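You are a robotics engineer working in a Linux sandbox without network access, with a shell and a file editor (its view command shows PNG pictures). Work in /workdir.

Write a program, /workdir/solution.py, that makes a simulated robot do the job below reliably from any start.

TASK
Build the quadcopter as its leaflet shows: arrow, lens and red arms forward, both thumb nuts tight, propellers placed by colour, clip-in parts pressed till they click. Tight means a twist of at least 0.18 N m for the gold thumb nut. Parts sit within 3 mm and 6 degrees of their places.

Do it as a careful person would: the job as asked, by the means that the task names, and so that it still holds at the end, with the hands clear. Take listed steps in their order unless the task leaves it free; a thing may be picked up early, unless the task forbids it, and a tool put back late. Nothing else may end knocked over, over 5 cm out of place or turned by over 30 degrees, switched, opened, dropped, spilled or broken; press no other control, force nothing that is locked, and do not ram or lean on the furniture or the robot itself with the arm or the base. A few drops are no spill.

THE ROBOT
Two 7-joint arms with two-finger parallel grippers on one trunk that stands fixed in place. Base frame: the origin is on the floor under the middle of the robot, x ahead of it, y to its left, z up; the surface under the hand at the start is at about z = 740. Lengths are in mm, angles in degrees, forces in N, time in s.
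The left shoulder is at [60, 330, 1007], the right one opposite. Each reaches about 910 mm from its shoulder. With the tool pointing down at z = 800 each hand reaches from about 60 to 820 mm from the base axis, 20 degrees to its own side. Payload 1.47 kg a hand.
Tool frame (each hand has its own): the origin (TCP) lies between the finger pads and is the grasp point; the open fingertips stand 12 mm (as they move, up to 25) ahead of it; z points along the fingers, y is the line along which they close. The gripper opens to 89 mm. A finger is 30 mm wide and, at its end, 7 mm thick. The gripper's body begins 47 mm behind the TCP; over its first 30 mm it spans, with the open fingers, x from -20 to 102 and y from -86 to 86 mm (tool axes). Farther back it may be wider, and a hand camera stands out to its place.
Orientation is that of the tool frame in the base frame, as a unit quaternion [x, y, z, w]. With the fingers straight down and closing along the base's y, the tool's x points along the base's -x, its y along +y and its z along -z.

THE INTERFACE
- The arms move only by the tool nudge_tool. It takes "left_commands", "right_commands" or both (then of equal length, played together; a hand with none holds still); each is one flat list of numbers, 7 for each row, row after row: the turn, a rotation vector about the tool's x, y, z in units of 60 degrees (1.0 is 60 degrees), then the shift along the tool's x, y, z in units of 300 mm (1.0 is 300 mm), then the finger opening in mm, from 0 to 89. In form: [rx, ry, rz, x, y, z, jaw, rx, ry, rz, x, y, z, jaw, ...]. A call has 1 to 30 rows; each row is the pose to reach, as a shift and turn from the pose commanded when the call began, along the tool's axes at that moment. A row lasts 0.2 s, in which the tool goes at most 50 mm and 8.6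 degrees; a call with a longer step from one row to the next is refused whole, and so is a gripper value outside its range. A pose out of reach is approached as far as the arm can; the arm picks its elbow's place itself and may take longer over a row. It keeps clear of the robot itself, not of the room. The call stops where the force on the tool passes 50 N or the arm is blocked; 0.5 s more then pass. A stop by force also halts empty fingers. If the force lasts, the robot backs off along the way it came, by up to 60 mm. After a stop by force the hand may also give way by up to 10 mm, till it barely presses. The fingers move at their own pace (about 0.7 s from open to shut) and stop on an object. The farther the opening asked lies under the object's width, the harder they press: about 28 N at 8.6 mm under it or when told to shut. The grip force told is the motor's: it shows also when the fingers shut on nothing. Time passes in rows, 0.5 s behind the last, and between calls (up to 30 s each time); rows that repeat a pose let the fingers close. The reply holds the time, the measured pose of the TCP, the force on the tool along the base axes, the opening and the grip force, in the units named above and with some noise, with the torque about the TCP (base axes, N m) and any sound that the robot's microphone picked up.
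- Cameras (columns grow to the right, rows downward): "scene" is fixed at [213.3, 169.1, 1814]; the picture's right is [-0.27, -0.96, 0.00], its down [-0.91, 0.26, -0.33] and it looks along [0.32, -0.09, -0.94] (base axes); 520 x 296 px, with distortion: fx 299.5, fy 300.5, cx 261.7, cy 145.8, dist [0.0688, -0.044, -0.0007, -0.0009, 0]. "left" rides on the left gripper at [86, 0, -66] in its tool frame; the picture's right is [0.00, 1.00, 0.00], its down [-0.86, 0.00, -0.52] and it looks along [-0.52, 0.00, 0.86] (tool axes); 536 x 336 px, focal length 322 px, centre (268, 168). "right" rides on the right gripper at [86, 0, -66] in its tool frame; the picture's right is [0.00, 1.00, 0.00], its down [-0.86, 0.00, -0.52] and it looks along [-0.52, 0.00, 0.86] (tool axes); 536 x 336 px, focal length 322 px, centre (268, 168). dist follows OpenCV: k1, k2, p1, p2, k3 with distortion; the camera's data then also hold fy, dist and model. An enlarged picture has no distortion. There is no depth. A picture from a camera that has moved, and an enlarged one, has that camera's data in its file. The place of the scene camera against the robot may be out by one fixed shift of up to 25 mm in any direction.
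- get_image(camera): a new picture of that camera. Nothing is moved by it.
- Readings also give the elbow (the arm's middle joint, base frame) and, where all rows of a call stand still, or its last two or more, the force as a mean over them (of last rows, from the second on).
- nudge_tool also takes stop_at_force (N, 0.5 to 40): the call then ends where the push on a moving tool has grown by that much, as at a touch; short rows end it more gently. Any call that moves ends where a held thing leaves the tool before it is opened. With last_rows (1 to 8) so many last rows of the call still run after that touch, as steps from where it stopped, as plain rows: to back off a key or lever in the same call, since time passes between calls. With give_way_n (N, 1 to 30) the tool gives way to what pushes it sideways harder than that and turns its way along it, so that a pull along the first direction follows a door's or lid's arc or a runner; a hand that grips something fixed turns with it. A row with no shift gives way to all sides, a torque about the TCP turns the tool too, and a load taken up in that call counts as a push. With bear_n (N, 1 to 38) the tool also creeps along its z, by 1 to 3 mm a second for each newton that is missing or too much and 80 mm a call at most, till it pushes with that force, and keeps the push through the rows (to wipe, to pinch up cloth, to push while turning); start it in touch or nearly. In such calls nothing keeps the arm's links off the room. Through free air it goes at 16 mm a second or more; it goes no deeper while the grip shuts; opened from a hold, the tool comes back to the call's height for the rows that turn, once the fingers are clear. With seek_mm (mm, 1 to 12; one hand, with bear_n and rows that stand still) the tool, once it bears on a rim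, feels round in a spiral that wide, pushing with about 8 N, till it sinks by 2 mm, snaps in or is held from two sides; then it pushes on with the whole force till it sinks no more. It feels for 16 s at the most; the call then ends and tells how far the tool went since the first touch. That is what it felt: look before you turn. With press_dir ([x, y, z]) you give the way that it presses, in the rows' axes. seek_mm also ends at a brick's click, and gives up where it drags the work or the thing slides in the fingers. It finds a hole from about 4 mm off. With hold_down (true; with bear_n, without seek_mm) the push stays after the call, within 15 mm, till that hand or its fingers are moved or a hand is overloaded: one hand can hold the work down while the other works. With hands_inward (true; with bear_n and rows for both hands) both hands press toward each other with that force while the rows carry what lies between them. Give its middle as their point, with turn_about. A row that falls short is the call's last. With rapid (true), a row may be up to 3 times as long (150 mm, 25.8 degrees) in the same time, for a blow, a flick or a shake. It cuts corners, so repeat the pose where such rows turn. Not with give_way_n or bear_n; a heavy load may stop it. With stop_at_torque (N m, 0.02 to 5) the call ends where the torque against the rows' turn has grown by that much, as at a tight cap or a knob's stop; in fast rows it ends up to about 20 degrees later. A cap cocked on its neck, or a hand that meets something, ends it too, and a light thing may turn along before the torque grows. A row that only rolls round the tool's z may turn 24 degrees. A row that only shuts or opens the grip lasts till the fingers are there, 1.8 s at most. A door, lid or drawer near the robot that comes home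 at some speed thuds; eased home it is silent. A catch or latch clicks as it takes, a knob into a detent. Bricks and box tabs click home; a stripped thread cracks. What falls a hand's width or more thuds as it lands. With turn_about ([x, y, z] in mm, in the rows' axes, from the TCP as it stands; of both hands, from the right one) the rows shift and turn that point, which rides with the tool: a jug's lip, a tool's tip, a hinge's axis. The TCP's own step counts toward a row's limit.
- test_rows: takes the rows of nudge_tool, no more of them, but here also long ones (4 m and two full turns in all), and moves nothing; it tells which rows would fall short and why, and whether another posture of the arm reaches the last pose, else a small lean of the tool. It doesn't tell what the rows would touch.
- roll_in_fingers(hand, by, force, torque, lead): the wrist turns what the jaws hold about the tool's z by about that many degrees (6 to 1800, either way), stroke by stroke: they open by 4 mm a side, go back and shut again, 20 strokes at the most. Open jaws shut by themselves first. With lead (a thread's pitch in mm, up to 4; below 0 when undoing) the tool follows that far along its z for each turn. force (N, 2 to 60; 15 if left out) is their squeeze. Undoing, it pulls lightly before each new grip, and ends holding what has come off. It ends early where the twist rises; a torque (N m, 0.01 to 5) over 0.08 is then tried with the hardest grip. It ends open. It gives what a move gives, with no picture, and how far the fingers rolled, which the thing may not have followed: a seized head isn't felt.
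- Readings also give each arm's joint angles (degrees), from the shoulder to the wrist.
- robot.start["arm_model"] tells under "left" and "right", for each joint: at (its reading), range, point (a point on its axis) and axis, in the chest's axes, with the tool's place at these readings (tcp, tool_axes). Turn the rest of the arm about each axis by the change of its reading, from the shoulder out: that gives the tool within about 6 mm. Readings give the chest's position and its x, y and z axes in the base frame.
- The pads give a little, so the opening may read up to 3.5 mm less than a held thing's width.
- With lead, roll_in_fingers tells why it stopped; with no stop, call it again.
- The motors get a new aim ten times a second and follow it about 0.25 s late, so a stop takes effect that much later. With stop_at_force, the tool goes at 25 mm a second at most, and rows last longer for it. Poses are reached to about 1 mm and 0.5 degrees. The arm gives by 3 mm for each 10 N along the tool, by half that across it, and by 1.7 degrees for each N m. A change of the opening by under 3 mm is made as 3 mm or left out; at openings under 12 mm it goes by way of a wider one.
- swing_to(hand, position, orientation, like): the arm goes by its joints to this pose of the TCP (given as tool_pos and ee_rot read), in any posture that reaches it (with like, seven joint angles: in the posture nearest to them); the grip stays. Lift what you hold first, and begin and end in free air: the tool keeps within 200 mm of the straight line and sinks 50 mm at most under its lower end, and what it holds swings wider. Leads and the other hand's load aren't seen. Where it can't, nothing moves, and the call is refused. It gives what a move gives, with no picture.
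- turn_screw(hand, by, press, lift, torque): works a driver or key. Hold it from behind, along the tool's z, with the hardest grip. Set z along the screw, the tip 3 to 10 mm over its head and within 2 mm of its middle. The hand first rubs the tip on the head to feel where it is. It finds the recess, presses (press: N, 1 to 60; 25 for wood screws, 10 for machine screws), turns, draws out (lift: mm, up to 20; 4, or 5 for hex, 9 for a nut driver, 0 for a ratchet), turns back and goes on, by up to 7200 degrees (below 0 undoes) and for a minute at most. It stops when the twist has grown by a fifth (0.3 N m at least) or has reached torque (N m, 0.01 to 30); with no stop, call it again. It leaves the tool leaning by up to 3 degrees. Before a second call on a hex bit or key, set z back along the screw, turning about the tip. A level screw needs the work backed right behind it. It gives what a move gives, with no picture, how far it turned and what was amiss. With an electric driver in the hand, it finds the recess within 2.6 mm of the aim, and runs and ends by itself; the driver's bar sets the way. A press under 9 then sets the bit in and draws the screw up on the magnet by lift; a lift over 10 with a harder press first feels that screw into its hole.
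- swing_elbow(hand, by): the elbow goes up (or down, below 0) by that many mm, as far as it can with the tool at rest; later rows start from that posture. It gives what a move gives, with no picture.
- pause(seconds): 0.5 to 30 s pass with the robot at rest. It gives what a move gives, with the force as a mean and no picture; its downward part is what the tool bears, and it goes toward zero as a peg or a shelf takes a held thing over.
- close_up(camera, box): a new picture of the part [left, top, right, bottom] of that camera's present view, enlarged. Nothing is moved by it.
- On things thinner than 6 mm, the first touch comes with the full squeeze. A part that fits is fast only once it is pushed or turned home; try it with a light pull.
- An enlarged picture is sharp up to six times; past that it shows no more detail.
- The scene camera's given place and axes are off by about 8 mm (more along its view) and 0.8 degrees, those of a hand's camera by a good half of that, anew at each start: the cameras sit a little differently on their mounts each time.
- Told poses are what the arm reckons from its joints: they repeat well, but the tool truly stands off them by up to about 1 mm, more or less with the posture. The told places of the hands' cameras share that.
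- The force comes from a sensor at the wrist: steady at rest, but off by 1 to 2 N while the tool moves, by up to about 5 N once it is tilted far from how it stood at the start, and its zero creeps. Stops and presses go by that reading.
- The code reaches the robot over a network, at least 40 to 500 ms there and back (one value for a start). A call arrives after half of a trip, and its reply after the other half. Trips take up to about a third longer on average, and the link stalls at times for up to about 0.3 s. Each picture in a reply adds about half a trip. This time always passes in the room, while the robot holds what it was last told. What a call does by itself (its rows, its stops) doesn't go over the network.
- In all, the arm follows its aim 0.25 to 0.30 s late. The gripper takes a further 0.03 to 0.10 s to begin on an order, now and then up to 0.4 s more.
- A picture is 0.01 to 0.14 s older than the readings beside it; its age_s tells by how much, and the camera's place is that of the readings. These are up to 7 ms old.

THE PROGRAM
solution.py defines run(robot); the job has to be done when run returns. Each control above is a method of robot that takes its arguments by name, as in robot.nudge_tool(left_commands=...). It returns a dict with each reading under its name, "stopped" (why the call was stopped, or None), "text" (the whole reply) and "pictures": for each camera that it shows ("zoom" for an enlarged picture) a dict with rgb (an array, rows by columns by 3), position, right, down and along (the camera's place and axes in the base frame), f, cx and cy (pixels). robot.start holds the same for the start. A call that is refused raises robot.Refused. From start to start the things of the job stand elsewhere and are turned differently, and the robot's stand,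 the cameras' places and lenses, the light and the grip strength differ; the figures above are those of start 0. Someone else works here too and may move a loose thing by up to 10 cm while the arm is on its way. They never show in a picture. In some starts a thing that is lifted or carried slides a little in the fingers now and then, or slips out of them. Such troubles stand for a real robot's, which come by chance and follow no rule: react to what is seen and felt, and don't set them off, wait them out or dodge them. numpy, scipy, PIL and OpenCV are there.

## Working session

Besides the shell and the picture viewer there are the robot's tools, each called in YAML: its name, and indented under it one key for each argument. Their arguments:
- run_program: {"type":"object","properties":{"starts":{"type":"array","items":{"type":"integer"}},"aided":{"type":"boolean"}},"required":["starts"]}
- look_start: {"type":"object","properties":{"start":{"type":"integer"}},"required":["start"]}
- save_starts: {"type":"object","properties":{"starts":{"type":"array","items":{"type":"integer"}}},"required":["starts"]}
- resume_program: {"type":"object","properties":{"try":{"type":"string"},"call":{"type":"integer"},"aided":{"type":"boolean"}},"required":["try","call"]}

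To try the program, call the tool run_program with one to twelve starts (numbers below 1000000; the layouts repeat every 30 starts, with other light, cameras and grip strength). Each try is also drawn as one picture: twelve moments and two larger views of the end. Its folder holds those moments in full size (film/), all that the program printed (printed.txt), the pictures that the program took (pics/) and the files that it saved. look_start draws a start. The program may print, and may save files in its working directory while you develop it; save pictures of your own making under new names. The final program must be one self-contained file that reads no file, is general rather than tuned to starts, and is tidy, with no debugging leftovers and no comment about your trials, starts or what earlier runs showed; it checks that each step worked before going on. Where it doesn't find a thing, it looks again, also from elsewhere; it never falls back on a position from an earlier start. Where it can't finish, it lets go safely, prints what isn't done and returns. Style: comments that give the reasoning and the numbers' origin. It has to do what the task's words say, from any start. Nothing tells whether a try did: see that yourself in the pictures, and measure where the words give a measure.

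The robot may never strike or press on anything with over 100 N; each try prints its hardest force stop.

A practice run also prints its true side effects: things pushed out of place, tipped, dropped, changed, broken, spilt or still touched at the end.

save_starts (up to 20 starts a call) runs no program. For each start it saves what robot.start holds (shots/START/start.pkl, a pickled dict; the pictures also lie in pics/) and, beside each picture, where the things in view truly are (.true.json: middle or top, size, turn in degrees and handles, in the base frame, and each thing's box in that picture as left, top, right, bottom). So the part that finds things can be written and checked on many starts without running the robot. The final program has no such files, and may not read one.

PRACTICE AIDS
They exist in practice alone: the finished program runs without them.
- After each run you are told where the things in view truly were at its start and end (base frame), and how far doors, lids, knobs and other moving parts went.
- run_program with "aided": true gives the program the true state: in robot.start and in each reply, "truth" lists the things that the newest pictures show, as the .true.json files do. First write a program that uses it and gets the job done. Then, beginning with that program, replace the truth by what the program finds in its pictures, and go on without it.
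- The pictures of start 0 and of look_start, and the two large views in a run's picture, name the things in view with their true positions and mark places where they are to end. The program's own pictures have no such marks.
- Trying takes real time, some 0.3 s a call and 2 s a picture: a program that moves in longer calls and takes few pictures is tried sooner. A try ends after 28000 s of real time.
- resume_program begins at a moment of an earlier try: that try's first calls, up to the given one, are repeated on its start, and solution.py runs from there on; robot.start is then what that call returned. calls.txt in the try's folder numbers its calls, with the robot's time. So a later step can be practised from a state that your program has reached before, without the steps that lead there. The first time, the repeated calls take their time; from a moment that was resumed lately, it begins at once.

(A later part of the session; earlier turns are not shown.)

run_program:
  starts: [190,193,195,197,199,200,201,202]

```text
start 190: the program ran to its end; ended at 1543 s after 807 calls; force stops 0; side effects: none; picture: runs/030_start190/film.png
truly, at the start (base frame, mm): quadcopter hub plate middle [507.0, 75.0, 764.0], turned -107.0 degrees; red motor arm middle [336.0, 196.0, 766.0], turned 88.0 degrees; red motor arm middle [624.0, 380.0, 779.0], turned 90.0 degrees; white motor arm middle [568.0, 380.0, 779.0], turned 90.0 degrees; white motor arm middle [704.0, 448.0, 770.0], turned 79.0 degrees; top plate middle [837.0, 433.0, 758.0], turned -69.0 degrees; orange push-on propeller middle [447.0, -155.0, 747.0], turned 6.0 degrees; green push-on propeller middle [616.0, -130.0, 755.0], turned -7.0 degrees; orange push-on propeller middle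 [657.0, -225.0, 761.0], turned 0.0 degrees; green push-on propeller middle [557.0, -225.0, 761.0], turned 0.0 degrees; flight controller middle [625.0, -382.0, 748.0], turned -23.0 degrees; gold thumb nut middle [712.0, -227.0, 759.0], turned 90.0 degrees; gold thumb nut middle [696.0, -268.0, 759.0], turned 95.0 degrees; clip-in battery middle [842.0, -220.0, 757.0], turned 96.0 degrees; nose camera middle [507.0, -50.0, 755.0], turned -110.0 degrees; gps mast middle [826.0, -383.0, 762.0], turned -172.0 degrees
truly, at the end (base frame, mm): quadcopter hub plate middle [337.0, -63.0, 764.0], turned 179.0 degrees; red motor arm middle [268.0, -129.0, 771.0], turned -134.0 degrees; red motor arm middle [406.0, -130.0, 771.0], turned -45.0 degrees; white motor arm middle [408.0, 7.0, 771.0], turned 43.0 degrees; white motor arm middle [269.0, 10.0, 771.0], turned 134.0 degrees; top plate middle [337.0, -60.0, 780.0], turned 179.0 degrees; orange push-on propeller middle [232.0, -167.0, 799.0], turned -134.0 degrees; orange push-on propeller middle [446.0, 42.0, 799.0], turned -136.0 degrees; green push-on propeller middle [442.0, -167.0, 799.0], turned -46.0 degrees; gold thumb nut middle [336.0, -116.0, 787.0], turned 69.0 degrees; gold thumb nut middle [338.0, -4.0, 787.0], turned 136.0 degrees; clip-in battery middle [337.0, -60.0, 789.0], turned 180.0 degrees; nose camera middle [335.0, -155.0, 766.0], turned 179.0 degrees; gps mast middle [338.0, 27.0, 794.0], turned 36.0 degrees; spares box right front ear middle [386.0, -734.0, 741.0], turned to -0.0 degrees (shut 90.0, open 0.0); blue speed controller middle [497.0, -600.0, 748.0], turned -6.0 degrees
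truly, parts that move: spares box right front ear turns from 90 (shut) to 0 (open) degrees: -0 at the start, -0 to -0 on the way, -0 at the end
234 Trouble: the red arm doesn't sit in the fingers as it should.
236 Trouble: the red arm slipped out of the fingers.
1199 Trouble: the fingers didn't close on the hub plate as they should.
1246 Trouble: the fingers didn't close on the hub plate as they should.
1291 Trouble: the fingers didn't close on the hub plate as they should.
1342 Trouble: the fingers didn't close on the hub plate as they should.
1391 Trouble: the fingers didn't close on the hub plate as they should.
1438 Trouble: the fingers didn't close on the hub plate as they should.
1486 Trouble: the fingers didn't close on the hub plate as they should.
1536 Trouble: the fingers didn't close on the hub plate as they should.
1543 The quadcopter is built.

start 193: the program ran to its end; ended at 1317 s after 692 calls; force stops 0; side effects: none; picture: runs/030_start193/film.png
truly, at the start (base frame, mm): quadcopter hub plate middle [604.0, 101.0, 764.0], turned 97.0 degrees; red motor arm middle [329.0, 284.0, 766.0], turned 97.0 degrees; red motor arm middle [635.0, 391.0, 779.0], turned 87.0 degrees; white motor arm middle [573.0, 442.0, 773.0], turned -101.0 degrees; white motor arm middle [616.0, 225.0, 766.0], turned -10.0 degrees; top plate middle [776.0, 444.0, 759.0], turned 160.0 degrees; orange push-on propeller middle [491.0, -118.0, 749.0], turned 23.0 degrees; green push-on propeller middle [607.0, -225.0, 761.0], turned 0.0 degrees; orange push-on propeller middle [657.0, -225.0, 761.0], turned 0.0 degrees; green push-on propeller middle [557.0, -225.0, 761.0], turned 0.0 degrees; flight controller middle [365.0, 101.0, 748.0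], turned -72.0 degrees; gold thumb nut middle [712.0, -227.0, 759.0], turned 90.0 degrees; gold thumb nut middle [754.0, -290.0, 759.0], turned 41.0 degrees; clip-in battery middle [712.0, -396.0, 753.0], turned -90.0 degrees; nose camera middle [798.0, -384.0, 755.0], turned -112.0 degrees; gps mast middle [863.0, -258.0, 762.0], turned 74.0 degrees
truly, at the end (base frame, mm): quadcopter hub plate middle [343.0, -99.0, 764.0], turned 13.0 degrees; red motor arm middle [396.0, -19.0, 771.0], turned 57.0 degrees; red motor arm middle [261.0, -49.0, 771.0], turned 147.0 degrees; white motor arm middle [427.0, -152.0, 771.0], turned -30.0 degrees; white motor arm middle [292.0, -185.0, 771.0], turned -122.0 degrees; top plate middle [343.0, -101.0, 780.0], turned -167.0 degrees; orange push-on propeller middle [265.0, -229.0, 799.0], turned -123.0 degrees; green push-on propeller middle [472.0, -179.0, 799.0], turned -31.0 degrees; orange push-on propeller middle [424.0, 25.0, 799.0], turned -124.0 degrees; green push-on propeller middle [217.0, -21.0, 799.0], turned -32.0 degrees; flight controller middle [343.0, -101.0, 759.0], turned 13.0 degrees; gold thumb nut middle [331.0, -47.0, 787.0], turned 64.0 degrees; gold thumb nut middle [356.0, -156.0, 787.0], turned 9.0 degrees; clip-in battery middle [343.0, -101.0, 789.0], turned 13.0 degrees; nose camera middle [322.0, -9.0, 766.0], turned 13.0 degrees; gps mast middle [363.0, -186.0, 794.0], turned -140.0 degrees
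319 Trouble: the quadcopter isn't where it was.
365 Trouble: the fingers didn't close on the top plate as they should.
1317 The quadcopter is built.

start 195: the program ran to its end; ended at 1460 s after 749 calls; force stops 0; side effects: none; picture: runs/030_start195/film.png
truly, at the start (base frame, mm): quadcopter hub plate middle [670.0, 155.0, 764.0], turned 6.0 degrees; red motor arm middle [397.0, 246.0, 766.0], turned -117.0 degrees; red motor arm middle [685.0, 353.0, 776.0], turned -109.0 degrees; white motor arm middle [639.0, 425.0, 779.0], turned 79.0 degrees; white motor arm middle [750.0, 404.0, 779.0], turned 79.0 degrees; top plate middle [890.0, 457.0, 757.0], turned -138.0 degrees; orange push-on propeller middle [429.0, -87.0, 748.0], turned 97.0 degrees; green push-on propeller middle [591.0, -74.0, 755.0], turned -167.0 degrees; orange push-on propeller middle [636.0, -127.0, 761.0], turned -2.0 degrees; green push-on propeller middle [536.0, -124.0, 761.0], turned -2.0 degrees; flight controller middle [868.0, -359.0, 748.0], turned -63.0 degrees; gold thumb nut middle [697.0, -102.0, 759.0], turned -163.0 degrees; gold thumb nut middle [706.0, -216.0, 759.0], turned -28.0 degrees; clip-in battery middle [622.0, -300.0, 753.0], turned 69.0 degrees; nose camera middle [805.0, -262.0, 755.0], turned -119.0 degrees; gps mast middle [415.0, -239.0, 762.0], turned -89.0 degrees
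truly, at the end (base frame, mm): quadcopter hub plate middle [408.0, 95.0, 764.0], turned 27.0 degrees; red motor arm middle [441.0, 185.0, 771.0], turned 70.0 degrees; red motor arm middle [317.0, 124.0, 771.0], turned 160.0 degrees; white motor arm middle [379.0, -1.0, 771.0], turned -108.0 degrees; white motor arm middle [502.0, 62.0, 771.0], turned -18.0 degrees; top plate middle [408.0, 92.0, 780.0], turned -153.0 degrees; orange push-on propeller middle [460.0, 233.0, 799.0], turned -111.0 degrees; green push-on propeller middle [268.0, 141.0, 799.0], turned -19.0 degrees; orange push-on propeller middle [363.0, -50.0, 798.0], turned 72.0 degrees; green push-on propeller middle [551.0, 46.0, 799.0], turned -20.0 degrees; flight controller middle [409.0, 92.0, 759.0], turned 27.0 degrees; gold thumb nut middle [434.0, 42.0, 787.0], turned -95.0 degrees; gold thumb nut middle [384.0, 142.0, 787.0], turned -24.0 degrees; clip-in battery middle [408.0, 92.0, 789.0], turned -153.0 degrees; nose camera middle [366.0, 177.0, 766.0], turned 26.0 degrees; gps mast middle [448.0, 15.0, 794.0], turned -18.0 degrees
138 Trouble: the hub plate has turned over between the fingers.
141 Trouble: the hub plate slipped out of the fingers.
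1039 Trouble: the nose camera slipped out of the fingers.
1040 Trouble: the right arm was stopped on its way.
1082 Trouble: the nose camera slipped out of the fingers.
1460 The quadcopter is built.

start 197: the program ran to its end; ended at 1345 s after 582 calls; force stops 0; side effects: none; picture: runs/030_start197/film.png
truly, at the start (base frame, mm): quadcopter hub plate middle [628.0, 201.0, 764.0], turned 97.0 degrees; red motor arm middle [467.0, 491.0, 779.0], turned 105.0 degrees; red motor arm middle [584.0, 445.0, 779.0], turned 86.0 degrees; white motor arm middle [604.0, 315.0, 766.0], turned -5.0 degrees; white motor arm middle [650.0, 435.0, 779.0], turned 94.0 degrees; top plate middle [794.0, 481.0, 757.0], turned -6.0 degrees; orange push-on propeller middle [436.0, -120.0, 747.0], turned -46.0 degrees; green push-on propeller middle [607.0, -175.0, 761.0], turned 0.0 degrees; orange push-on propeller middle [657.0, -175.0, 761.0], turned 0.0 degrees; green push-on propeller middle [557.0, -175.0, 761.0], turned 0.0 degrees; flight controller middle [485.0, -242.0, 756.0], turned -7.0 degrees; gold thumb nut middle [705.0, -141.0, 759.0], turned -136.0 degrees; gold thumb nut middle [712.0, -235.0, 759.0], turned 90.0 degrees; clip-in battery middle [479.0, 12.0, 753.0], turned -166.0 degrees; nose camera middle [621.0, 87.0, 755.0], turned 24.0 degrees; gps mast middle [667.0, -355.0, 762.0], turned -126.0 degrees
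truly, at the end (base frame, mm): quadcopter hub plate middle [363.0, 82.0, 764.0], turned -16.0 degrees; red motor arm middle [447.0, 127.0, 771.0], turned 28.0 degrees; red motor arm middle [315.0, 165.0, 771.0], turned 119.0 degrees; white motor arm middle [276.0, 32.0, 771.0], turned -151.0 degrees; white motor arm middle [409.0, -6.0, 771.0], turned -62.0 degrees; top plate middle [362.0, 80.0, 780.0], turned -16.0 degrees; orange push-on propeller middle [493.0, 152.0, 799.0], turned 28.0 degrees; green push-on propeller middle [289.0, 210.0, 799.0], turned -60.0 degrees; orange push-on propeller middle [231.0, 7.0, 799.0], turned -150.0 degrees; green push-on propeller middle [433.0, -51.0, 799.0], turned -63.0 degrees; gold thumb nut middle [347.0, 26.0, 787.0], turned -141.0 degrees; gold thumb nut middle [377.0, 134.0, 787.0], turned 74.0 degrees; clip-in battery middle [362.0, 80.0, 789.0], turned 164.0 degrees; nose camera middle [388.0, 171.0, 766.0], turned -16.0 degrees; gps mast middle [338.0, -4.0, 794.0], turned 87.0 degrees; blue speed controller middle [497.0, -550.0, 748.0], turned -6.0 degrees
971 Trouble: the GPS mast no longer lies as it did.
1167 Trouble: the orange propeller slipped out of the fingers.
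1345 The quadcopter is built.

start 199: the program ran to its end; ended at 1226 s after 590 calls; force stops 0; side effects: none; picture: runs/030_start199/film.png
truly, at the start (base frame, mm): quadcopter hub plate middle [381.0, 27.0, 764.0], turned -175.0 degrees; red motor arm middle [378.0, 383.0, 770.0], turned 21.0 degrees; red motor arm middle [571.0, 304.0, 779.0], turned 85.0 degrees; white motor arm middle [515.0, 309.0, 779.0], turned 85.0 degrees; white motor arm middle [637.0, 248.0, 776.0], turned 94.0 degrees; top plate middle [768.0, 271.0, 760.0], turned 79.0 degrees; orange push-on propeller middle [471.0, -355.0, 761.0], turned -4.0 degrees; green push-on propeller middle [571.0, -361.0, 761.0], turned -4.0 degrees; orange push-on propeller middle [621.0, -364.0, 761.0], turned -4.0 degrees; green push-on propeller middle [521.0, -358.0, 761.0], turned -4.0 degrees; flight controller middle [540.0, -84.0, 748.0], turned -76.0 degrees; gold thumb nut middle [867.0, -323.0, 751.0], turned -29.0 degrees; gold thumb nut middle [686.0, -395.0, 759.0], turned 64.0 degrees; clip-in battery middle [663.0, -74.0, 753.0], turned 135.0 degrees; nose camera middle [720.0, -179.0, 755.0], turned 23.0 degrees; gps mast middle [861.0, -414.0, 754.0], turned -14.0 degrees
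truly, at the end (base frame, mm): quadcopter hub plate middle [337.0, -2.0, 764.0], turned -179.0 degrees; red motor arm middle [269.0, -69.0, 771.0], turned -134.0 degrees; red motor arm middle [407.0, -67.0, 771.0], turned -44.0 degrees; white motor arm middle [405.0, 72.0, 771.0], turned 47.0 degrees; white motor arm middle [268.0, 69.0, 771.0], turned 135.0 degrees; top plate middle [338.0, 1.0, 780.0], turned 1.0 degrees; orange push-on propeller middle [233.0, -107.0, 799.0], turned 46.0 degrees; green push-on propeller middle [445.0, -103.0, 799.0], turned -45.0 degrees; orange push-on propeller middle [441.0, 110.0, 799.0], turned 47.0 degrees; green push-on propeller middle [231.0, 106.0, 799.0], turned -44.0 degrees; flight controller middle [337.0, 1.0, 759.0], turned -179.0 degrees; gold thumb nut middle [337.0, 57.0, 787.0], turned 38.0 degrees; gold thumb nut middle [338.0, -55.0, 787.0], turned 67.0 degrees; clip-in battery middle [338.0, 1.0, 789.0], turned -179.0 degrees; nose camera middle [339.0, -94.0, 766.0], turned -180.0 degrees; gps mast middle [336.0, 88.0, 794.0], turned 51.0 degrees
240 Trouble: the white arm no longer lies as it did.
884 Trouble: the GPS mast isn't where it was seen.
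1226 The quadcopter is built.

start 200: the program ran to its end; ended at 1250 s after 617 calls; force stops 0; side effects: none; picture: runs/030_start200/film.png
truly, at the start (base frame, mm): quadcopter hub plate middle [618.0, 86.0, 764.0], turned 93.0 degrees; red motor arm middle [439.0, 206.0, 766.0], turned 162.0 degrees; red motor arm middle [643.0, 298.0, 779.0], turned 94.0 degrees; white motor arm middle [587.0, 294.0, 779.0], turned 94.0 degrees; white motor arm middle [699.0, 302.0, 779.0], turned 94.0 degrees; top plate middle [827.0, 337.0, 762.0], turned 53.0 degrees; orange push-on propeller middle [417.0, -321.0, 748.0], turned 94.0 degrees; green push-on propeller middle [589.0, -360.0, 761.0], turned -11.0 degrees; orange push-on propeller middle [661.0, -193.0, 747.0], turned -98.0 degrees; green push-on propeller middle [551.0, -382.0, 755.0], turned 169.0 degrees; flight controller middle [609.0, -84.0, 748.0], turned -157.0 degrees; gold thumb nut middle [691.0, -381.0, 759.0], turned 79.0 degrees; gold thumb nut middle [680.0, -438.0, 759.0], turned 79.0 degrees; clip-in battery middle [904.0, -348.0, 753.0], turned -156.0 degrees; nose camera middle [704.0, -133.0, 755.0], turned -132.0 degrees; gps mast middle [722.0, -47.0, 762.0], turned 7.0 degrees
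truly, at the end (base frame, mm): quadcopter hub plate middle [400.0, 0.0, 764.0], turned 0.0 degrees; red motor arm middle [470.0, 67.0, 771.0], turned 45.0 degrees; red motor arm middle [331.0, 68.0, 771.0], turned 134.0 degrees; white motor arm middle [330.0, -71.0, 771.0], turned -136.0 degrees; white motor arm middle [468.0, -72.0, 771.0], turned -46.0 degrees; top plate middle [400.0, -2.0, 780.0], turned 0.0 degrees; orange push-on propeller middle [507.0, 104.0, 799.0], turned 45.0 degrees; green push-on propeller middle [295.0, 105.0, 799.0], turned -45.0 degrees; orange push-on propeller middle [292.0, -107.0, 799.0], turned -136.0 degrees; green push-on propeller middle [504.0, -109.0, 799.0], turned 133.0 degrees; gold thumb nut middle [400.0, -58.0, 787.0], turned 137.0 degrees; gold thumb nut middle [400.0, 54.0, 787.0], turned 118.0 degrees; clip-in battery middle [400.0, -2.0, 789.0], turned 0.0 degrees; nose camera middle [400.0, 93.0, 766.0], turned -1.0 degrees; gps mast middle [400.0, -89.0, 794.0], turned 29.0 degrees; ball bearing middle [527.0, 570.0, 761.0], turned 90.0 degrees
273 Trouble: the white arm slipped out of the fingers.
909 Trouble: the fingers didn't close on the battery as they should.
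1250 The quadcopter is built.

start 201: the program ran to its end; ended at 1191 s after 604 calls; force stops 0; side effects: none; picture: runs/030_start201/film.png
truly, at the start (base frame, mm): quadcopter hub plate middle [449.0, -106.0, 764.0], turned -7.0 degrees; red motor arm middle [558.0, 304.0, 771.0], turned -19.0 degrees; red motor arm middle [735.0, 312.0, 779.0], turned 101.0 degrees; white motor arm middle [680.0, 301.0, 779.0], turned 101.0 degrees; white motor arm middle [790.0, 323.0, 779.0], turned 101.0 degrees; top plate middle [710.0, 26.0, 747.0], turned 179.0 degrees; orange push-on propeller middle [487.0, -334.0, 747.0], turned 6.0 degrees; green push-on propeller middle [657.0, -325.0, 761.0], turned 0.0 degrees; orange push-on propeller middle [707.0, -325.0, 761.0], turned 0.0 degrees; green push-on propeller middle [592.0, -253.0, 756.0], turned 18.0 degrees; flight controller middle [539.0, -391.0, 756.0], turned 30.0 degrees; gold thumb nut middle [783.0, -378.0, 759.0], turned -72.0 degrees; gold thumb nut middle [786.0, -452.0, 751.0], turned -92.0 degrees; clip-in battery middle [793.0, -138.0, 753.0], turned -8.0 degrees; nose camera middle [723.0, -488.0, 755.0], turned -22.0 degrees; gps mast middle [710.0, -144.0, 762.0], turned 140.0 degrees
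truly, at the end (base frame, mm): quadcopter hub plate middle [437.0, -2.0, 764.0], turned 0.0 degrees; red motor arm middle [507.0, 64.0, 771.0], turned 44.0 degrees; red motor arm middle [369.0, 66.0, 771.0], turned 133.0 degrees; white motor arm middle [368.0, -73.0, 771.0], turned -135.0 degrees; white motor arm middle [505.0, -74.0, 771.0], turned -46.0 degrees; top plate middle [436.0, -4.0, 780.0], turned 180.0 degrees; orange push-on propeller middle [545.0, 100.0, 799.0], turned 44.0 degrees; green push-on propeller middle [541.0, -111.0, 799.0], turned -46.0 degrees; orange push-on propeller middle [331.0, -109.0, 799.0], turned -135.0 degrees; green push-on propeller middle [333.0, 104.0, 799.0], turned 134.0 degrees; gold thumb nut middle [437.0, 52.0, 787.0], turned -63.0 degrees; gold thumb nut middle [436.0, -60.0, 787.0], turned -70.0 degrees; clip-in battery middle [436.0, -4.0, 789.0], turned 0.0 degrees; nose camera middle [437.0, 91.0, 766.0], turned 0.0 degrees; gps mast middle [436.0, -91.0, 794.0], turned -33.0 degrees; ball bearing middle [577.0, 570.0, 761.0], turned 90.0 degrees
126 Trouble: the flight controller slipped out of the fingers.
1155 Trouble: the fingers didn't close on the hub plate as they should.
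1191 The quadcopter is built.

start 202: the program ran to its end; ended at 635 s after 246 calls; force stops 0; side effects: none; picture: runs/030_start202/film.png
truly, at the start (base frame, mm): quadcopter hub plate middle [543.0, 91.0, 764.0], turned 98.0 degrees; red motor arm middle [439.0, 402.0, 766.0], turned -22.0 degrees; red motor arm middle [699.0, 386.0, 779.0], turned 94.0 degrees; white motor arm middle [648.0, 402.0, 779.0], turned 94.0 degrees; white motor arm middle [759.0, 410.0, 779.0], turned 94.0 degrees; top plate middle [913.0, 457.0, 758.0], turned -79.0 degrees; orange push-on propeller middle [499.0, -261.0, 748.0], turned -81.0 degrees; green push-on propeller middle [668.0, -266.0, 755.0], turned -5.0 degrees; orange push-on propeller middle [707.0, -225.0, 761.0], turned 0.0 degrees; green push-on propeller middle [607.0, -225.0, 761.0], turned 0.0 degrees; flight controller middle [857.0, -218.0, 756.0], turned -106.0 degrees; gold thumb nut middle [748.0, -303.0, 759.0], turned -174.0 degrees; gold thumb nut middle [654.0, -396.0, 751.0], turned -59.0 degrees; clip-in battery middle [765.0, 227.0, 753.0], turned 31.0 degrees; nose camera middle [733.0, 81.0, 755.0], turned 93.0 degrees; gps mast middle [580.0, -81.0, 754.0], turned 111.0 degrees
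truly, at the end (base frame, mm): quadcopter hub plate middle [382.0, 44.0, 764.0], turned 0.0 degrees; red motor arm middle [439.0, 402.0, 766.0], turned -22.0 degrees; red motor arm middle [699.0, 386.0, 779.0], turned 94.0 degrees; white motor arm middle [648.0, 402.0, 779.0], turned 94.0 degrees; white motor arm middle [759.0, 410.0, 779.0], turned 94.0 degrees; top plate middle [913.0, 457.0, 758.0], turned -79.0 degrees; orange push-on propeller middle [499.0, -261.0, 748.0], turned -81.0 degrees; green push-on propeller middle [668.0, -266.0, 755.0], turned -5.0 degrees; orange push-on propeller middle [707.0, -225.0, 761.0], turned 0.0 degrees; green push-on propeller middle [607.0, -225.0, 761.0], turned 0.0 degrees; flight controller middle [382.0, 41.0, 760.0], turned 0.0 degrees; gold thumb nut middle [748.0, -303.0, 759.0], turned -174.0 degrees; gold thumb nut middle [654.0, -396.0, 751.0], turned -59.0 degrees; clip-in battery middle [765.0, 227.0, 753.0], turned 31.0 degrees; nose camera middle [733.0, 81.0, 755.0], turned 93.0 degrees; gps mast middle [580.0, -81.0, 754.0], turned 111.0 degrees
143 Trouble: the flight controller slipped out of the fingers.
144 Trouble: the right arm was stopped on its way.
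236 Trouble: the flight controller slipped out of the fingers.
298 Trouble: the flight controller slipped out of the fingers.
342 Trouble: the flight controller isn't where it was seen.
394 Trouble: the flight controller isn't where it was seen.
479 Trouble: the flight controller isn't where it was seen.
632 Trouble: the flight controller isn't where it was seen.
635 Not done: flight controller, front right arm, front left arm, rear left arm, rear right arm, top plate, front thumb nut, rear thumb nut, battery, GPS mast, nose camera, front right propeller, rear left propeller, front left propeller, rear right propeller.
```

```bash
cd /workdir && cat tools/lg.sh tools/lq.sh; bash tools/lg.sh 030_202 90 635 200 | head -150
```

```text
#!/bin/bash
# lg.sh RUN_START from to [width]: log lines between two robot times
d=$(ls -d /workdir/runs/${1/_/_start}); awk -v a=$2 -v b=$3 '$1+0>=a && $1+0<=b' $d/log.txt | sed 's/  */ /g; s/\[ /[/g; s/ \]/]/g' | cut -c1-${4:-200}
#!/bin/bash
# lq.sh RUN_START from to [width]: like lg.sh without the survey's refits
/workdir/tools/lg.sh $1 $2 $3 1000 | awk '/look_again/{q=1} /stock/{q=0; sub(/stock .* MISSING/,"stock MISSING")} /TROUBLE/{q=0} !(q&&/ fit /) && !/ grip\(/ && !/empty_hands/ && !/(nudge_tool|swing_to) stops so far: [0-9]*, the hardest at [0-9]* N F/' | cut -c1-${4:-170}
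 95 fit hub plate [17] 0.78/715 d[0.2 -0.7 0.1] r[-0.1 -0.1 -0.] 
 103 fit hub plate [18] 0.89/357 d[0.1 1.3 -0.1] r[-0.4 0.2 0.3] 
 103 put_down(left, [380. 40. 739.7] y0 t0) #43
 117 fit quad [19] 0.65/801 d[0.2 -0. -0.3] r[-0. -0. -0.1] 
 117 mount(flight controller) #51
 117 locate(flight controller@[855. -217.7 749.4] y165 t3, right) #51
 128 fit flight controller [20, 21] 0.64/234 d[1.1 -0.7 0.9] r[0.1 -4.2 -0.9] 
 128 recognise flight controller ('0.76/257', '[854.2 -216.7 750.4] y-106 t7')
 128 relay(flight controller@[854.2 -216.7 750.4] y-106 t7) -> Pick(right w32 mid[0. 0. 11.] lean23 inpart30 roll-28 spare8 cost1.9) 
 128 take(Pick(right w32 mid[0. 0. 11.] lean23 inpart30 roll-28 spare8 cost1.9), [2]) #56
 128 grip(Pick(right w32 mid[0. 0. 11.] lean23 inpart30 roll-28 spare8 cost1.9), [2]) #56
 134 fit flight controller [22] 0.98/185 d[0.3 0.7 -1.5] r[3.1 0. 0.1] 
 134 fit flight controller [20, 21, 22] 0.83/461 d[-0.2 0.7 -0.] r[3.1 0.2 0.] 
 143 #63 nudge_tool stopped in row 3 (right hand): the held thing left the tool; the commanded pose is now the measured one F [-0.5 -0.1 0.2] open 0.0
 143 TROUBLE the flight controller slipped out of the fingers in take 
 143 empty_hands() #63
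 143 look_again() #63
 144 #64 swing_to stopped (right hand): the held thing left the tool; the commanded pose is now the measured one F [-0.6 -0.1 0.3] open 0.0
 144 TROUBLE the right arm was stopped on its way in look_again 
 144 empty_hands() #64
 144 look_again() #64
 169 fit quad [26, 23] 0.66/1056 d[0.1 0.3 1.4] r[0.2 0. -0.2] 
 169 fit top plate [24] 0.98/765 d[0.2 0.3 -0.2] r[0.5 -0.6 0.] 
 169 fit red arm [24, 25] 0.70/444 d[0.2 0.1 0.4] r[0.3 -0.1 -0.1] 
 169 fit red arm [23] 0.76/389 d[-0. 0.1 -0.2] r[0.3 -0. 0.1] 
 169 fit white arm [24, 23] 0.82/752 d[-0.9 0.7 -2.9] r[-0.2 2.3 0.7] 
 169 fit white arm [24] 0.87/446 d[0.4 0.2 -0.3] r[0. -0.5 0.1] 
 169 fit orange propeller [27, 26] 0.98/676 d[0. -0. -0.5] r[0.3 0.1 -0.] 
 169 fit orange propeller [28, 25] 0.94/600 d[0.1 -0.3 0.8] r[-0.5 0.5 -0.1] 
 169 fit green propeller [28, 27, 26] 0.95/670 d[0. 0.2 0.2] r[0.2 0.1 0.] 
 169 fit green propeller [28, 27] 0.98/569 d[0.2 0. -0.1] r[-0.7 -0. 0.2] 
 169 fit battery [24, 25] 0.88/519 d[0.4 0.1 0.] r[0. -0.6 -0.1] 
 169 fit thumb nut [28, 25] 0.99/210 d[0.3 0.1 0.7] r[0.3 -0.6 -0.2] 
 169 fit thumb nut [28] 1.00/95 d[0. -0.1 -0.1] r[-0.2 0.4 0.] 
 169 fit nose camera [25, 26, 24] 0.82/338 d[-0.4 0.5 -0.2] r[0.6 2.3 -0.] 
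 169 fit GPS mast [26, 25, 27] 0.83/548 d[-3.1 -1.1 0.5] r[-0.6 1.9 -1.7] 
 169 stock [23, 24, 25, 26, 27, 28] top plate [913. 457. 755.]0.97; red arm [697. 384. 777.]0.74; red arm [437. 401. 768.]0.73; white arm [647. 401. 780.]0.87; white arm [758. 409. 779.]0.88; orange p
 169 mount(flight controller) #78
 169 locate(flight controller@[816.4 -208.7 765.9] y-152 t179, right) #78
 191 fit flight controller [29, 30] 0.67/244 d[-0.8 0.6 2.] r[2.2 0.3 -0.4] 
 191 recognise flight controller ('0.67/245', '[816.9 -207.8 763.9] y-62 t177')
 191 relay(flight controller@[816.9 -207.7 763.9] y-152 t177) -> None 
 191 handover -> Pick(right w32 mid[0. 0. 5.] lean16 inpart165 roll20 spare8 cost2.3) 
 191 take(Pick(right w32 mid[0. 0. 5.] lean16 inpart165 roll20 spare8 cost2.3), [2]) #82
 191 grip(Pick(right w32 mid[0. 0. 5.] lean16 inpart165 roll20 spare8 cost2.3), [2]) #82
 197 fit flight controller [31] 0.64/101 d[-0.2 -0.4 -0.3] r[-1.2 1. -0.3] 
 197 fit flight controller [29, 30, 31] 0.65/322 d[0.1 0. 0.2] r[-1.2 -0.5 0.2] 
 206 fit flight controller [32] 0.94/102 d[-0.7 0.1 0.2] r[-0.5 3.3 -0.3] 
 206 hand_over(right, flight controller) #90
 206 meeting -> (0.0125, , [600. 0. 999.7] y-86 t81) 
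 206 #91 swing_to REFUSED it found no way there; nothing moved
 213 fit flight controller [33] 0.66/72 d[-0.1 -0. -0.5] r[-0.3 0.2 0.1] 
 220 fit flight controller [34] 0.42/31 d[0.5 0.2 -0.5] r[0.6 -0.6 -0.5] 
 233 fit flight controller [35] 0.61/49 d[0.2 0.2 -0.4] r[1. -1.4 -0.7] 
 233 put_down(left, [390. 280. 739.7] y-90 t0) #105
 236 #106 swing_to heard: thud | stopped (left hand): the held thing left the tool; the commanded pose is now the measured one F [0.1 0.5 0.2] open 0.0
 236 TROUBLE the flight controller slipped out of the fingers in put_down 
 236 empty_hands() #106
 236 look_again() #106
 257 fit quad [39, 36] 0.67/1260 d[-0.4 0.1 1.4] r[0.2 0. -0.1] 
 257 fit top plate [37] 0.97/686 d[0. 0.4 -0.1] r[0.1 -0. -0.] 
 257 fit red arm [37] 0.70/332 d[-0.1 0.3 1.7] r[0.4 0.8 0.2] 
 257 fit red arm [36] 0.72/373 d[0. 0.3 -0.1] r[0.6 -0.2 0.] 
 257 fit white arm [37] 0.74/214 d[0. -0. -0.4] r[-0.5 0.1 0.] 
 257 fit white arm [37] 0.88/449 d[0.1 0.2 -0.1] r[-0.3 -0.2 0.] 
 257 fit orange propeller [40, 39] 0.96/667 d[0.1 -0. -0.4] r[0.3 0.1 0.] 
 257 fit orange propeller [41, 38] 0.91/562 d[0.1 0. 0.7] r[-0.4 0.5 -0.] 
 257 fit green propeller [41, 40, 39] 0.96/833 d[0.1 0.2 0.6] r[-1. 0.3 -0.1] 
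 257 fit green propeller [41, 39] 0.96/567 d[0.1 0.3 0.1] r[-0.6 -0. 0.1] 
 257 fit battery [37, 38] 0.87/510 d[-0.1 0.1 -0.] r[0. -0.3 -0.] 
 257 fit thumb nut [41] 0.99/99 d[-0.2 0.4 0.1] r[0.6 -0.4 0.] 
 257 fit thumb nut [41] 1.00/95 d[-0.4 -0.1 0.1] r[-0.4 0.4 0.] 
 257 fit nose camera [38, 37] 0.98/244 d[-0.2 0.3 0.] r[-0.6 0.8 0.5] 
 257 fit GPS mast [39, 38, 40] 0.83/565 d[-2. -0.6 0.7] r[-0.4 1.4 -0.5] 
 257 stock [36, 37, 38, 39, 40, 41] top plate [913. 457. 755.]0.97; red arm [697. 384. 777.]0.74; red arm [437. 401. 768.]0.73; white arm [647. 401. 780.]0.87; white arm [758. 409. 779.]0.88; orange p
 257 mount(flight controller) #119
 257 locate(flight controller@[383.2 281.9 741.6] y-83 t1, left) #119
 282 fit flight controller [42, 43] 0.98/373 d[0.1 1.4 -0.7] r[1. 0.6 -0.5] 
 282 recognise flight controller ('0.98/373', '[384.7 282. 741.] y-84 t1')
 282 take(Pick(left w32 mid[0. 0. 11.] lean0 inpart0 roll15 spare8 cost0.9), [2]) #124
 282 grip(Pick(left w32 mid[0. 0. 11.] lean0 inpart0 roll15 spare8 cost0.9), [2]) #124
 286 fit flight controller [44] 1.00/187 d[-0.2 0.1 -0.7] r[0.6 0.1 0.1] 
 286 fit flight controller [42, 43, 44] 0.96/545 d[0.2 -0.1 0.5] r[-0.8 -0.6 -0.] 
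 294 fit flight controller [45] 0.64/81 d[-0.2 -0.1 0.5] r[0. 0.2 0.3] 
 294 insert(left, flight controller) #132
 298 #134 nudge_tool stopped in row 3 (left hand): the held thing left the tool; the commanded pose is now the measured one F [0.4 0.7 0.4] open 0.0
 298 TROUBLE the flight controller slipped out of the fingers in insert 
 298 empty_hands() #134
 301 look_again() #135
 320 fit quad [49, 46] 0.56/1146 d[-0.1 -0.3 1.1] r[0.2 -0.1 0.1] 
 320 fit top plate [47] 0.96/553 d[-0. 0.3 -0.6] r[-0.1 -0.3 -0.1] 
 320 fit red arm [47] 0.67/309 d[-0.1 0.4 1.1] r[0.4 0.6 0.1] 
 320 fit red arm [46] 0.71/367 d[0.1 0.1 -0.4] r[0.5 -0.3 0.] 
 320 fit white arm [47] 0.79/286 d[-0. 0.1 -0.1] r[-0.2 -0.1 0.] 
 320 fit white arm [47, 48] 0.88/594 d[0. 0.3 -1.9] r[-0.2 0.2 -0.1] 
 320 fit orange propeller [50, 49, 51] 0.96/904 d[0.3 -0.3 -0.] r[0.1 -0. 0.1] 
 320 fit orange propeller [51, 48, 49] 0.88/817 d[0.3 0.2 -2.1] r[-0.5 -0.1 -0.1] 
 320 fit green propeller [51, 49] 0.96/628 d[-0.4 0.3 0.1] r[0.9 0.2 -0.2] 
 320 fit green propeller [51, 49] 0.96/569 d[-0.3 0.2 0.4] r[-0.4 0.1 0.1] 
 320 fit battery [47, 48] 0.85/499 d[0.2 -0. -0.6] r[-0. -0.9 -0.] 
 320 fit thumb nut [51, 48] 1.00/178 d[0.2 -0.3 0.4] r[0.1 -0.6 0.3] 
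 320 fit thumb nut [51, 50] 0.93/186 d[0.3 -0. 1.7] r[0.4 -1.1 -0.2] 
 320 fit nose camera [48, 47] 0.99/249 d[-0.6 0.4 -0.6] r[0.3 0.9 0.] 
 320 fit GPS mast [49, 48] 0.96/215 d[-0.3 0. 0.2] r[0.1 -0.3 -0.1] 
 320 stock [46, 47, 48, 49, 50, 51] top plate [913. 457. 755.]0.97; red arm [697. 384. 777.]0.74; red arm [437. 401. 768.]0.73; white arm [647. 401. 780.]0.87; white arm [758. 409. 779.]0.88; orange p
 320 mount(flight controller) #148
 320 locate(flight controller@[639. -332.3 760.7] y1 t81, right) #148
 342 fit flight controller [52, 53] 0.24/55 d[0. 2.1 -1.5] r[0.8 2.6 1.8] 
 342 recognise flight controller ('0.21/37', '[673.7 -319.8 761.5] y163 t94')
 342 TROUBLE the flight controller isn't where it was seen in locate 
 342 empty_hands() #152
 342 look_again() #152
 366 fit quad [57, 54] 0.68/1238 d[0.1 0.2 0.8] r[0.2 0.1 -0.1] 
 366 fit top plate [55] 0.98/766 d[0. 0.5 -0.3] r[0.5 -0.4 0.1] 
 366 fit red arm [55, 56] 0.82/425 d[0.1 0.5 0.7] r[0.7 -0.3 0.] 
 366 fit red arm [54] 0.76/389 d[-0.1 0.4 -0.1] r[0.5 0.2 0.1] 
 366 fit white arm [55, 54] 0.87/492 d[-0.6 0.6 -2.5] r[-0.6 1.9 0.8] 
 366 fit white arm [55] 0.89/455 d[0.1 0.1 0.2] r[-0.3 -0.4 0.] 
 366 fit orange propeller [58, 57] 0.98/680 d[0.1 0.1 -0.3] r[0.2 0.1 0.] 
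 366 fit orange propeller [59, 56] 0.94/514 d[0.4 -0.2 0.7] r[-0.2 0.4 0.1] 
 366 fit green propeller [59, 58, 57] 0.97/669 d[-0. 0.2 0.3] r[0.3 0.3 -0.] 
 366 fit green propeller [59, 58] 0.97/482 d[0.1 0.4 0.4] r[0. -0. 0.2] 
 366 fit battery [55, 56] 0.87/511 d[0.1 -0. 0.1] r[-0. -0.5 -0.2] 
 366 fit thumb nut [59, 56] 0.99/210 d[0.1 0.4 0.8] r[0.4 -0.6 -0.2] 
 366 fit thumb nut [59] 1.00/91 d[-0.3 0.2 -0.1] r[-0.2 0.6 -0.] 
 366 fit nose camera [56, 57, 55] 0.82/335 d[-0.5 0.5 -0.1] r[0.6 1.6 -0.] 
 366 fit GPS mast [57, 56, 58] 0.84/573 d[-2.3 -0.8 0.6] r[-0.4 1.5 -1.3] 
 366 stock [54, 55, 56, 57, 58, 59] top plate [913. 457. 755.]0.97; red arm [697. 384. 777.]0.74; red arm [437. 401. 768.]0.73; white arm [647. 401. 780.]0.87; white arm [758. 409. 779.]0.88; orange p
 366 mount(flight controller) #166
 366 locate(flight controller@[758.8 583.7 756.3] y145 t89, left) #166
 394 fit flight controller [60, 61] 0.08/16 d[-2.6 -1.9 -0.2] r[-0.3 -1.1 0.3] 
 394 recognise flight controller ('0.10/15', '[775.1 560. 739.5] y-164 t0')
 394 TROUBLE the flight controller isn't where it was seen in locate 
 394 empty_hands() #171
 394 look_again() #171
 417 fit quad [65, 62] 0.59/1117 d[0. -0.1 1.5] r[0.2 -0. 0.1] 
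 417 fit top plate [63] 0.97/685 d[-0.2 0.3 -0.2] r[0. -0. -0.1] 
 417 fit red arm [63] 0.70/329 d[-0.4 0.4 1.7] r[0.7 1.1 0.2] 
 417 fit red arm [62] 0.75/384 d[-0.1 0.1 -0.2] r[0.4 -0.1 0.1] 
 417 fit white arm [63] 0.76/231 d[-0.2 -0.2 0.1] r[-0.4 0.1 -0.] 
 417 fit white arm [63] 0.88/452 d[0.1 0.4 -0.] r[0.3 -0.6 0.1] 
 417 fit orange propeller [66, 65] 0.98/678 d[0.1 -0.2 -0.6] r[0.3 -0.1 0.] 
 417 fit orange propeller [67, 64] 0.94/579 d[-0.1 -0.2 0.5] r[-0.3 0.6 -0.] 
 417 fit green propeller [67, 66, 65] 0.97/835 d[-0.2 -0. 0.] r[-0.7 0.4 -0.2] 
 417 fit green propeller [67, 65] 0.96/570 d[-0.1 0. 0.] r[-0.7 -0. 0.1] 
 417 fit battery [63, 64] 0.86/489 d[-0.2 -0.1 -0.1] r[0.1 -0.1 0.1] 
 417 fit thumb nut [67] 1.00/100 d[0. 0.2 -0.] r[0.7 -0.1 0.] 
 417 fit thumb nut [67] 1.00/95 d[0.1 -0. 0.1] r[-0.2 0.3 0.] 
 417 fit nose camera [64, 63] 0.98/245 d[-0.4 0.2 -0.] r[-0.4 0.4 0.1] 
 417 fit GPS mast [65, 64, 66] 0.83/565 d[-2.4 -1. 0.6] r[-0.5 1.4 -1.4] 
```

View /workdir/runs/030_start202/film.png

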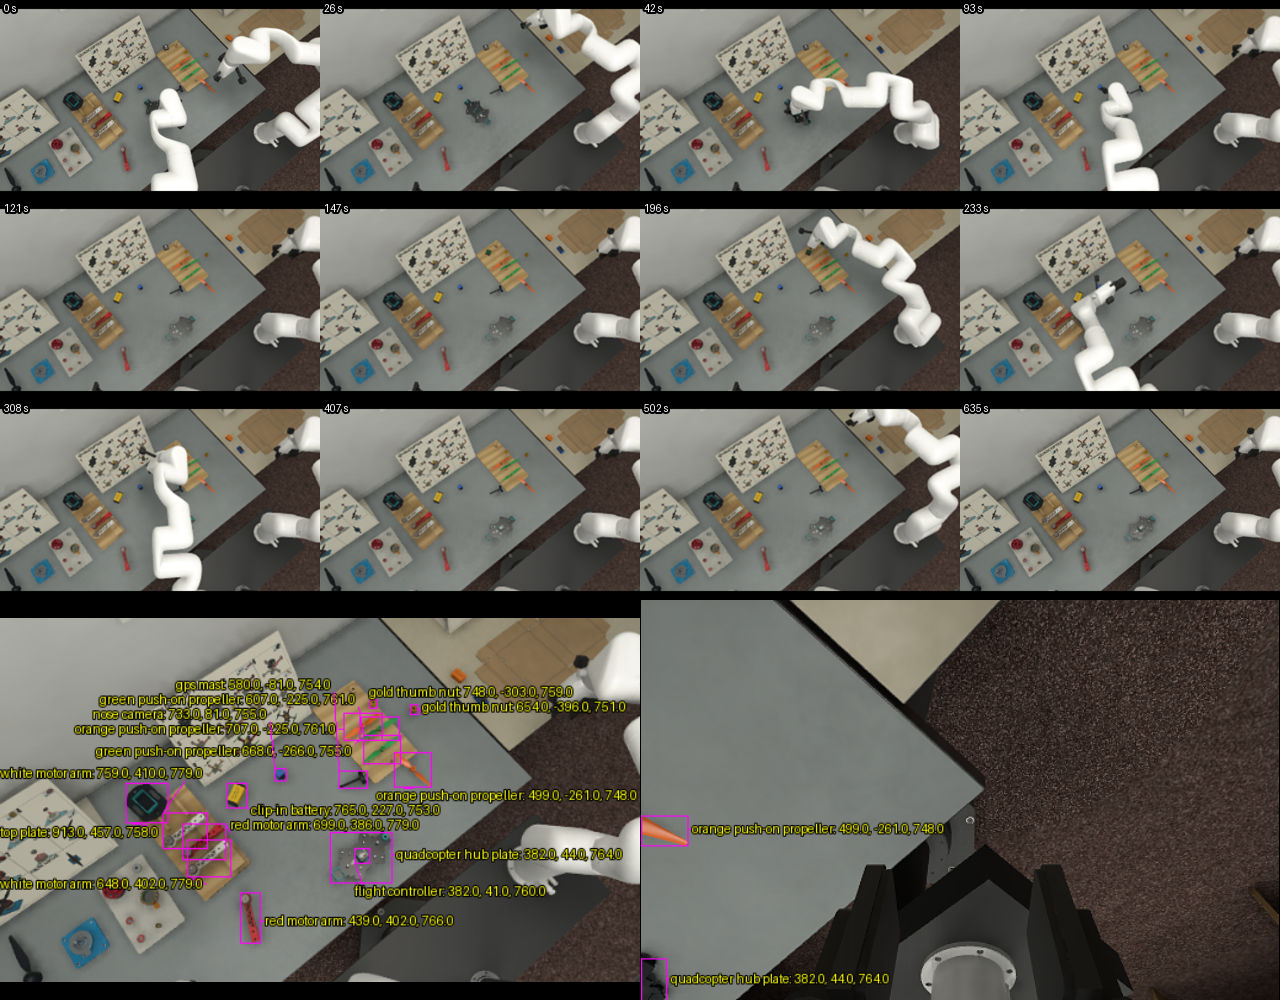

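```bash
cd /workdir && bash tools/lq.sh 030_202 417 640 220; cat tools/ts.py; ls runs/030_start202/*.pkl | grep -v '/p[0-9]' | head -30
```

```text
 417 fit quad [65, 62] 0.59/1117 d[0. -0.1 1.5] r[0.2 -0. 0.1] 
 417 fit top plate [63] 0.97/685 d[-0.2 0.3 -0.2] r[0. -0. -0.1] 
 417 fit red arm [63] 0.70/329 d[-0.4 0.4 1.7] r[0.7 1.1 0.2] 
 417 fit red arm [62] 0.75/384 d[-0.1 0.1 -0.2] r[0.4 -0.1 0.1] 
 417 fit white arm [63] 0.76/231 d[-0.2 -0.2 0.1] r[-0.4 0.1 -0.] 
 417 fit white arm [63] 0.88/452 d[0.1 0.4 -0.] r[0.3 -0.6 0.1] 
 417 fit orange propeller [66, 65] 0.98/678 d[0.1 -0.2 -0.6] r[0.3 -0.1 0.] 
 417 fit orange propeller [67, 64] 0.94/579 d[-0.1 -0.2 0.5] r[-0.3 0.6 -0.] 
 417 fit green propeller [67, 66, 65] 0.97/835 d[-0.2 -0. 0.] r[-0.7 0.4 -0.2] 
 417 fit green propeller [67, 65] 0.96/570 d[-0.1 0. 0.] r[-0.7 -0. 0.1] 
 417 fit battery [63, 64] 0.86/489 d[-0.2 -0.1 -0.1] r[0.1 -0.1 0.1] 
 417 fit thumb nut [67] 1.00/100 d[0. 0.2 -0.] r[0.7 -0.1 0.] 
 417 fit thumb nut [67] 1.00/95 d[0.1 -0. 0.1] r[-0.2 0.3 0.] 
 417 fit nose camera [64, 63] 0.98/245 d[-0.4 0.2 -0.] r[-0.4 0.4 0.1] 
 417 fit GPS mast [65, 64, 66] 0.83/565 d[-2.4 -1. 0.6] r[-0.5 1.4 -1.4] 
 417 stock MISSING ['flight controller']
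 442 fit quad [68, 69, 70] 0.63/2293 d[-0.4 0.4 0.2] r[0.1 0. 0.1] 
 442 stock MISSING []
 442 mount(flight controller) #190
 442 locate(flight controller@[544.8 -593.6 752.4] y0 t57, right) #190
 479 fit flight controller [71, 72] 0.10/38 d[-0.9 -2.7 -1.2] r[-5.2 -0.4 5.8] 
 479 recognise flight controller ('0.17/28', '[562.1 -562.4 739.] y89 t19')
 479 TROUBLE the flight controller isn't where it was seen in locate 
 479 look_again() #194
 502 stock MISSING ['flight controller']
 526 fit quad [79, 80, 81] 0.64/2308 d[-0.3 0.3 0.1] r[0.1 0.2 0.1] 
 526 stock MISSING ['flight controller']
 592 fit quad [87, 88] 0.69/1400 d[0.5 -0.5 0.5] r[-0. -0. 0.] 
 592 fit top plate [84] 0.94/754 d[-0.6 1. 1.7] r[0.4 -0.6 0.] 
 592 fit red arm [83, 84, 85] 0.68/598 d[0.8 -1.6 1.1] r[-2.8 0. 0.1] 
 592 fit red arm [82] 0.80/387 d[0.6 0.3 0.1] r[-0.2 -2. 0.3] 
 592 fit white arm [83] 0.86/433 d[0.8 1.6 0.6] r[0.6 0.7 1.1] 
 592 fit white arm [84, 83, 85] 0.79/811 d[-0.4 -0.8 -1.9] r[-0.7 1. -0.1] 
 592 fit orange propeller [89, 88, 92] 0.97/822 d[0.4 -0.4 -0.3] r[-0.5 0.3 -0.1] 
 592 fit orange propeller [90, 89] 0.95/561 d[0.6 0.3 -1.2] r[-0.5 -0.5 0.] 
 592 fit green propeller [89, 92] 0.94/516 d[-0.1 -0.1 0.4] r[1.1 -0.1 -0.1] 
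 592 fit green propeller [90, 89, 92] 0.97/726 d[-0.1 0.1 0.7] r[-0.5 -0.7 0.5] 
 592 fit battery [85, 84] 0.85/432 d[2.6 0.5 0.8] r[0.6 -7.1 -0.1] 
 592 fit thumb nut [90, 91] 0.99/208 d[-0.5 -0.7 -1.9] r[-1.4 0.6 0.1] 
 592 fit thumb nut [92, 91, 89] 0.84/244 d[1.6 0.3 1.1] r[1. -2.8 0.6] 
 592 fit nose camera [85, 86, 90] 0.95/340 d[-0.8 1.3 -1.2] r[2.3 2.6 -1.4] 
 592 fit GPS mast [89, 90, 86] 0.91/487 d[1.4 -0.4 1.5] r[-0. 0.5 -0.9] 
 592 stock MISSING ['flight controller']
 592 stock MISSING []
 592 mount(flight controller) #240
 592 locate(flight controller@[662.1 607.4 763.4] y-7 t133, left) #240
 632 fit flight controller [94, 95] 0.07/25 d[1. 0.8 -0.4] r[-3.9 -1.3 5.8] 
 632 recognise flight controller ('0.25/34', '[646.7 591.1 757.8] y-12 t86')
 632 TROUBLE the flight controller isn't where it was seen in locate 
# ts.py RUN_START SNAP first-picture [near-picture]: the search of look_again, offline
import sys; sys.path.insert(0,'/workdir/tools')
from fg import *
def look(run,snap,n,near=None):
    run='/workdir/runs/'+run.replace('_','_start'); b=restore(None,run+'/'+snap+'.pkl'); bench=b.bench
    P=[pic(run,k,b) for k in range(n,n+6)]; t0=time.process_time(); old=list(bench.things)
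    def rep(s): print(' ',s,'%.0fs'%(time.process_time()-t0),[(brief(t),round(t.fit.share,2)) for t in bench.things if t not in old],'MISSING',[k.name for k in bench.missing()])
    bench.refresh(P); print(run[-8:],snap,[k.name for k in bench.missing()]); bench.take_stock(P,PARTS,.6); rep('first')
    if bench.missing():
        N=[pic(run,k,b) for k in range(near,near+3)] if near else []
        if N: bench.fit_core(N,3)
        bench.take_stock(N+P,PARTS,.6,perched=True); rep('perched')
    if bench.missing():
        bench.take_stock(N+P,PARTS,perched=True); rep('last')
if __name__=='__main__':
    a=sys.argv[1:]; look(a[0],a[1],*map(int,a[2:]))
runs/030_start202/fits.pkl
runs/030_start202/s00_119.pkl
runs/030_start202/s00_148.pkl
runs/030_start202/s00_166.pkl
runs/030_start202/s00_190.pkl
runs/030_start202/s00_240.pkl
runs/030_start202/s00_51.pkl
runs/030_start202/s00_78.pkl
runs/030_start202/s_hub_35.pkl
runs/030_start202/s_look_106.pkl
runs/030_start202/s_look_135.pkl
runs/030_start202/s_look_152.pkl
runs/030_start202/s_look_171.pkl
runs/030_start202/s_look_194.pkl
runs/030_start202/s_look_63.pkl
runs/030_start202/s_look_64.pkl
```

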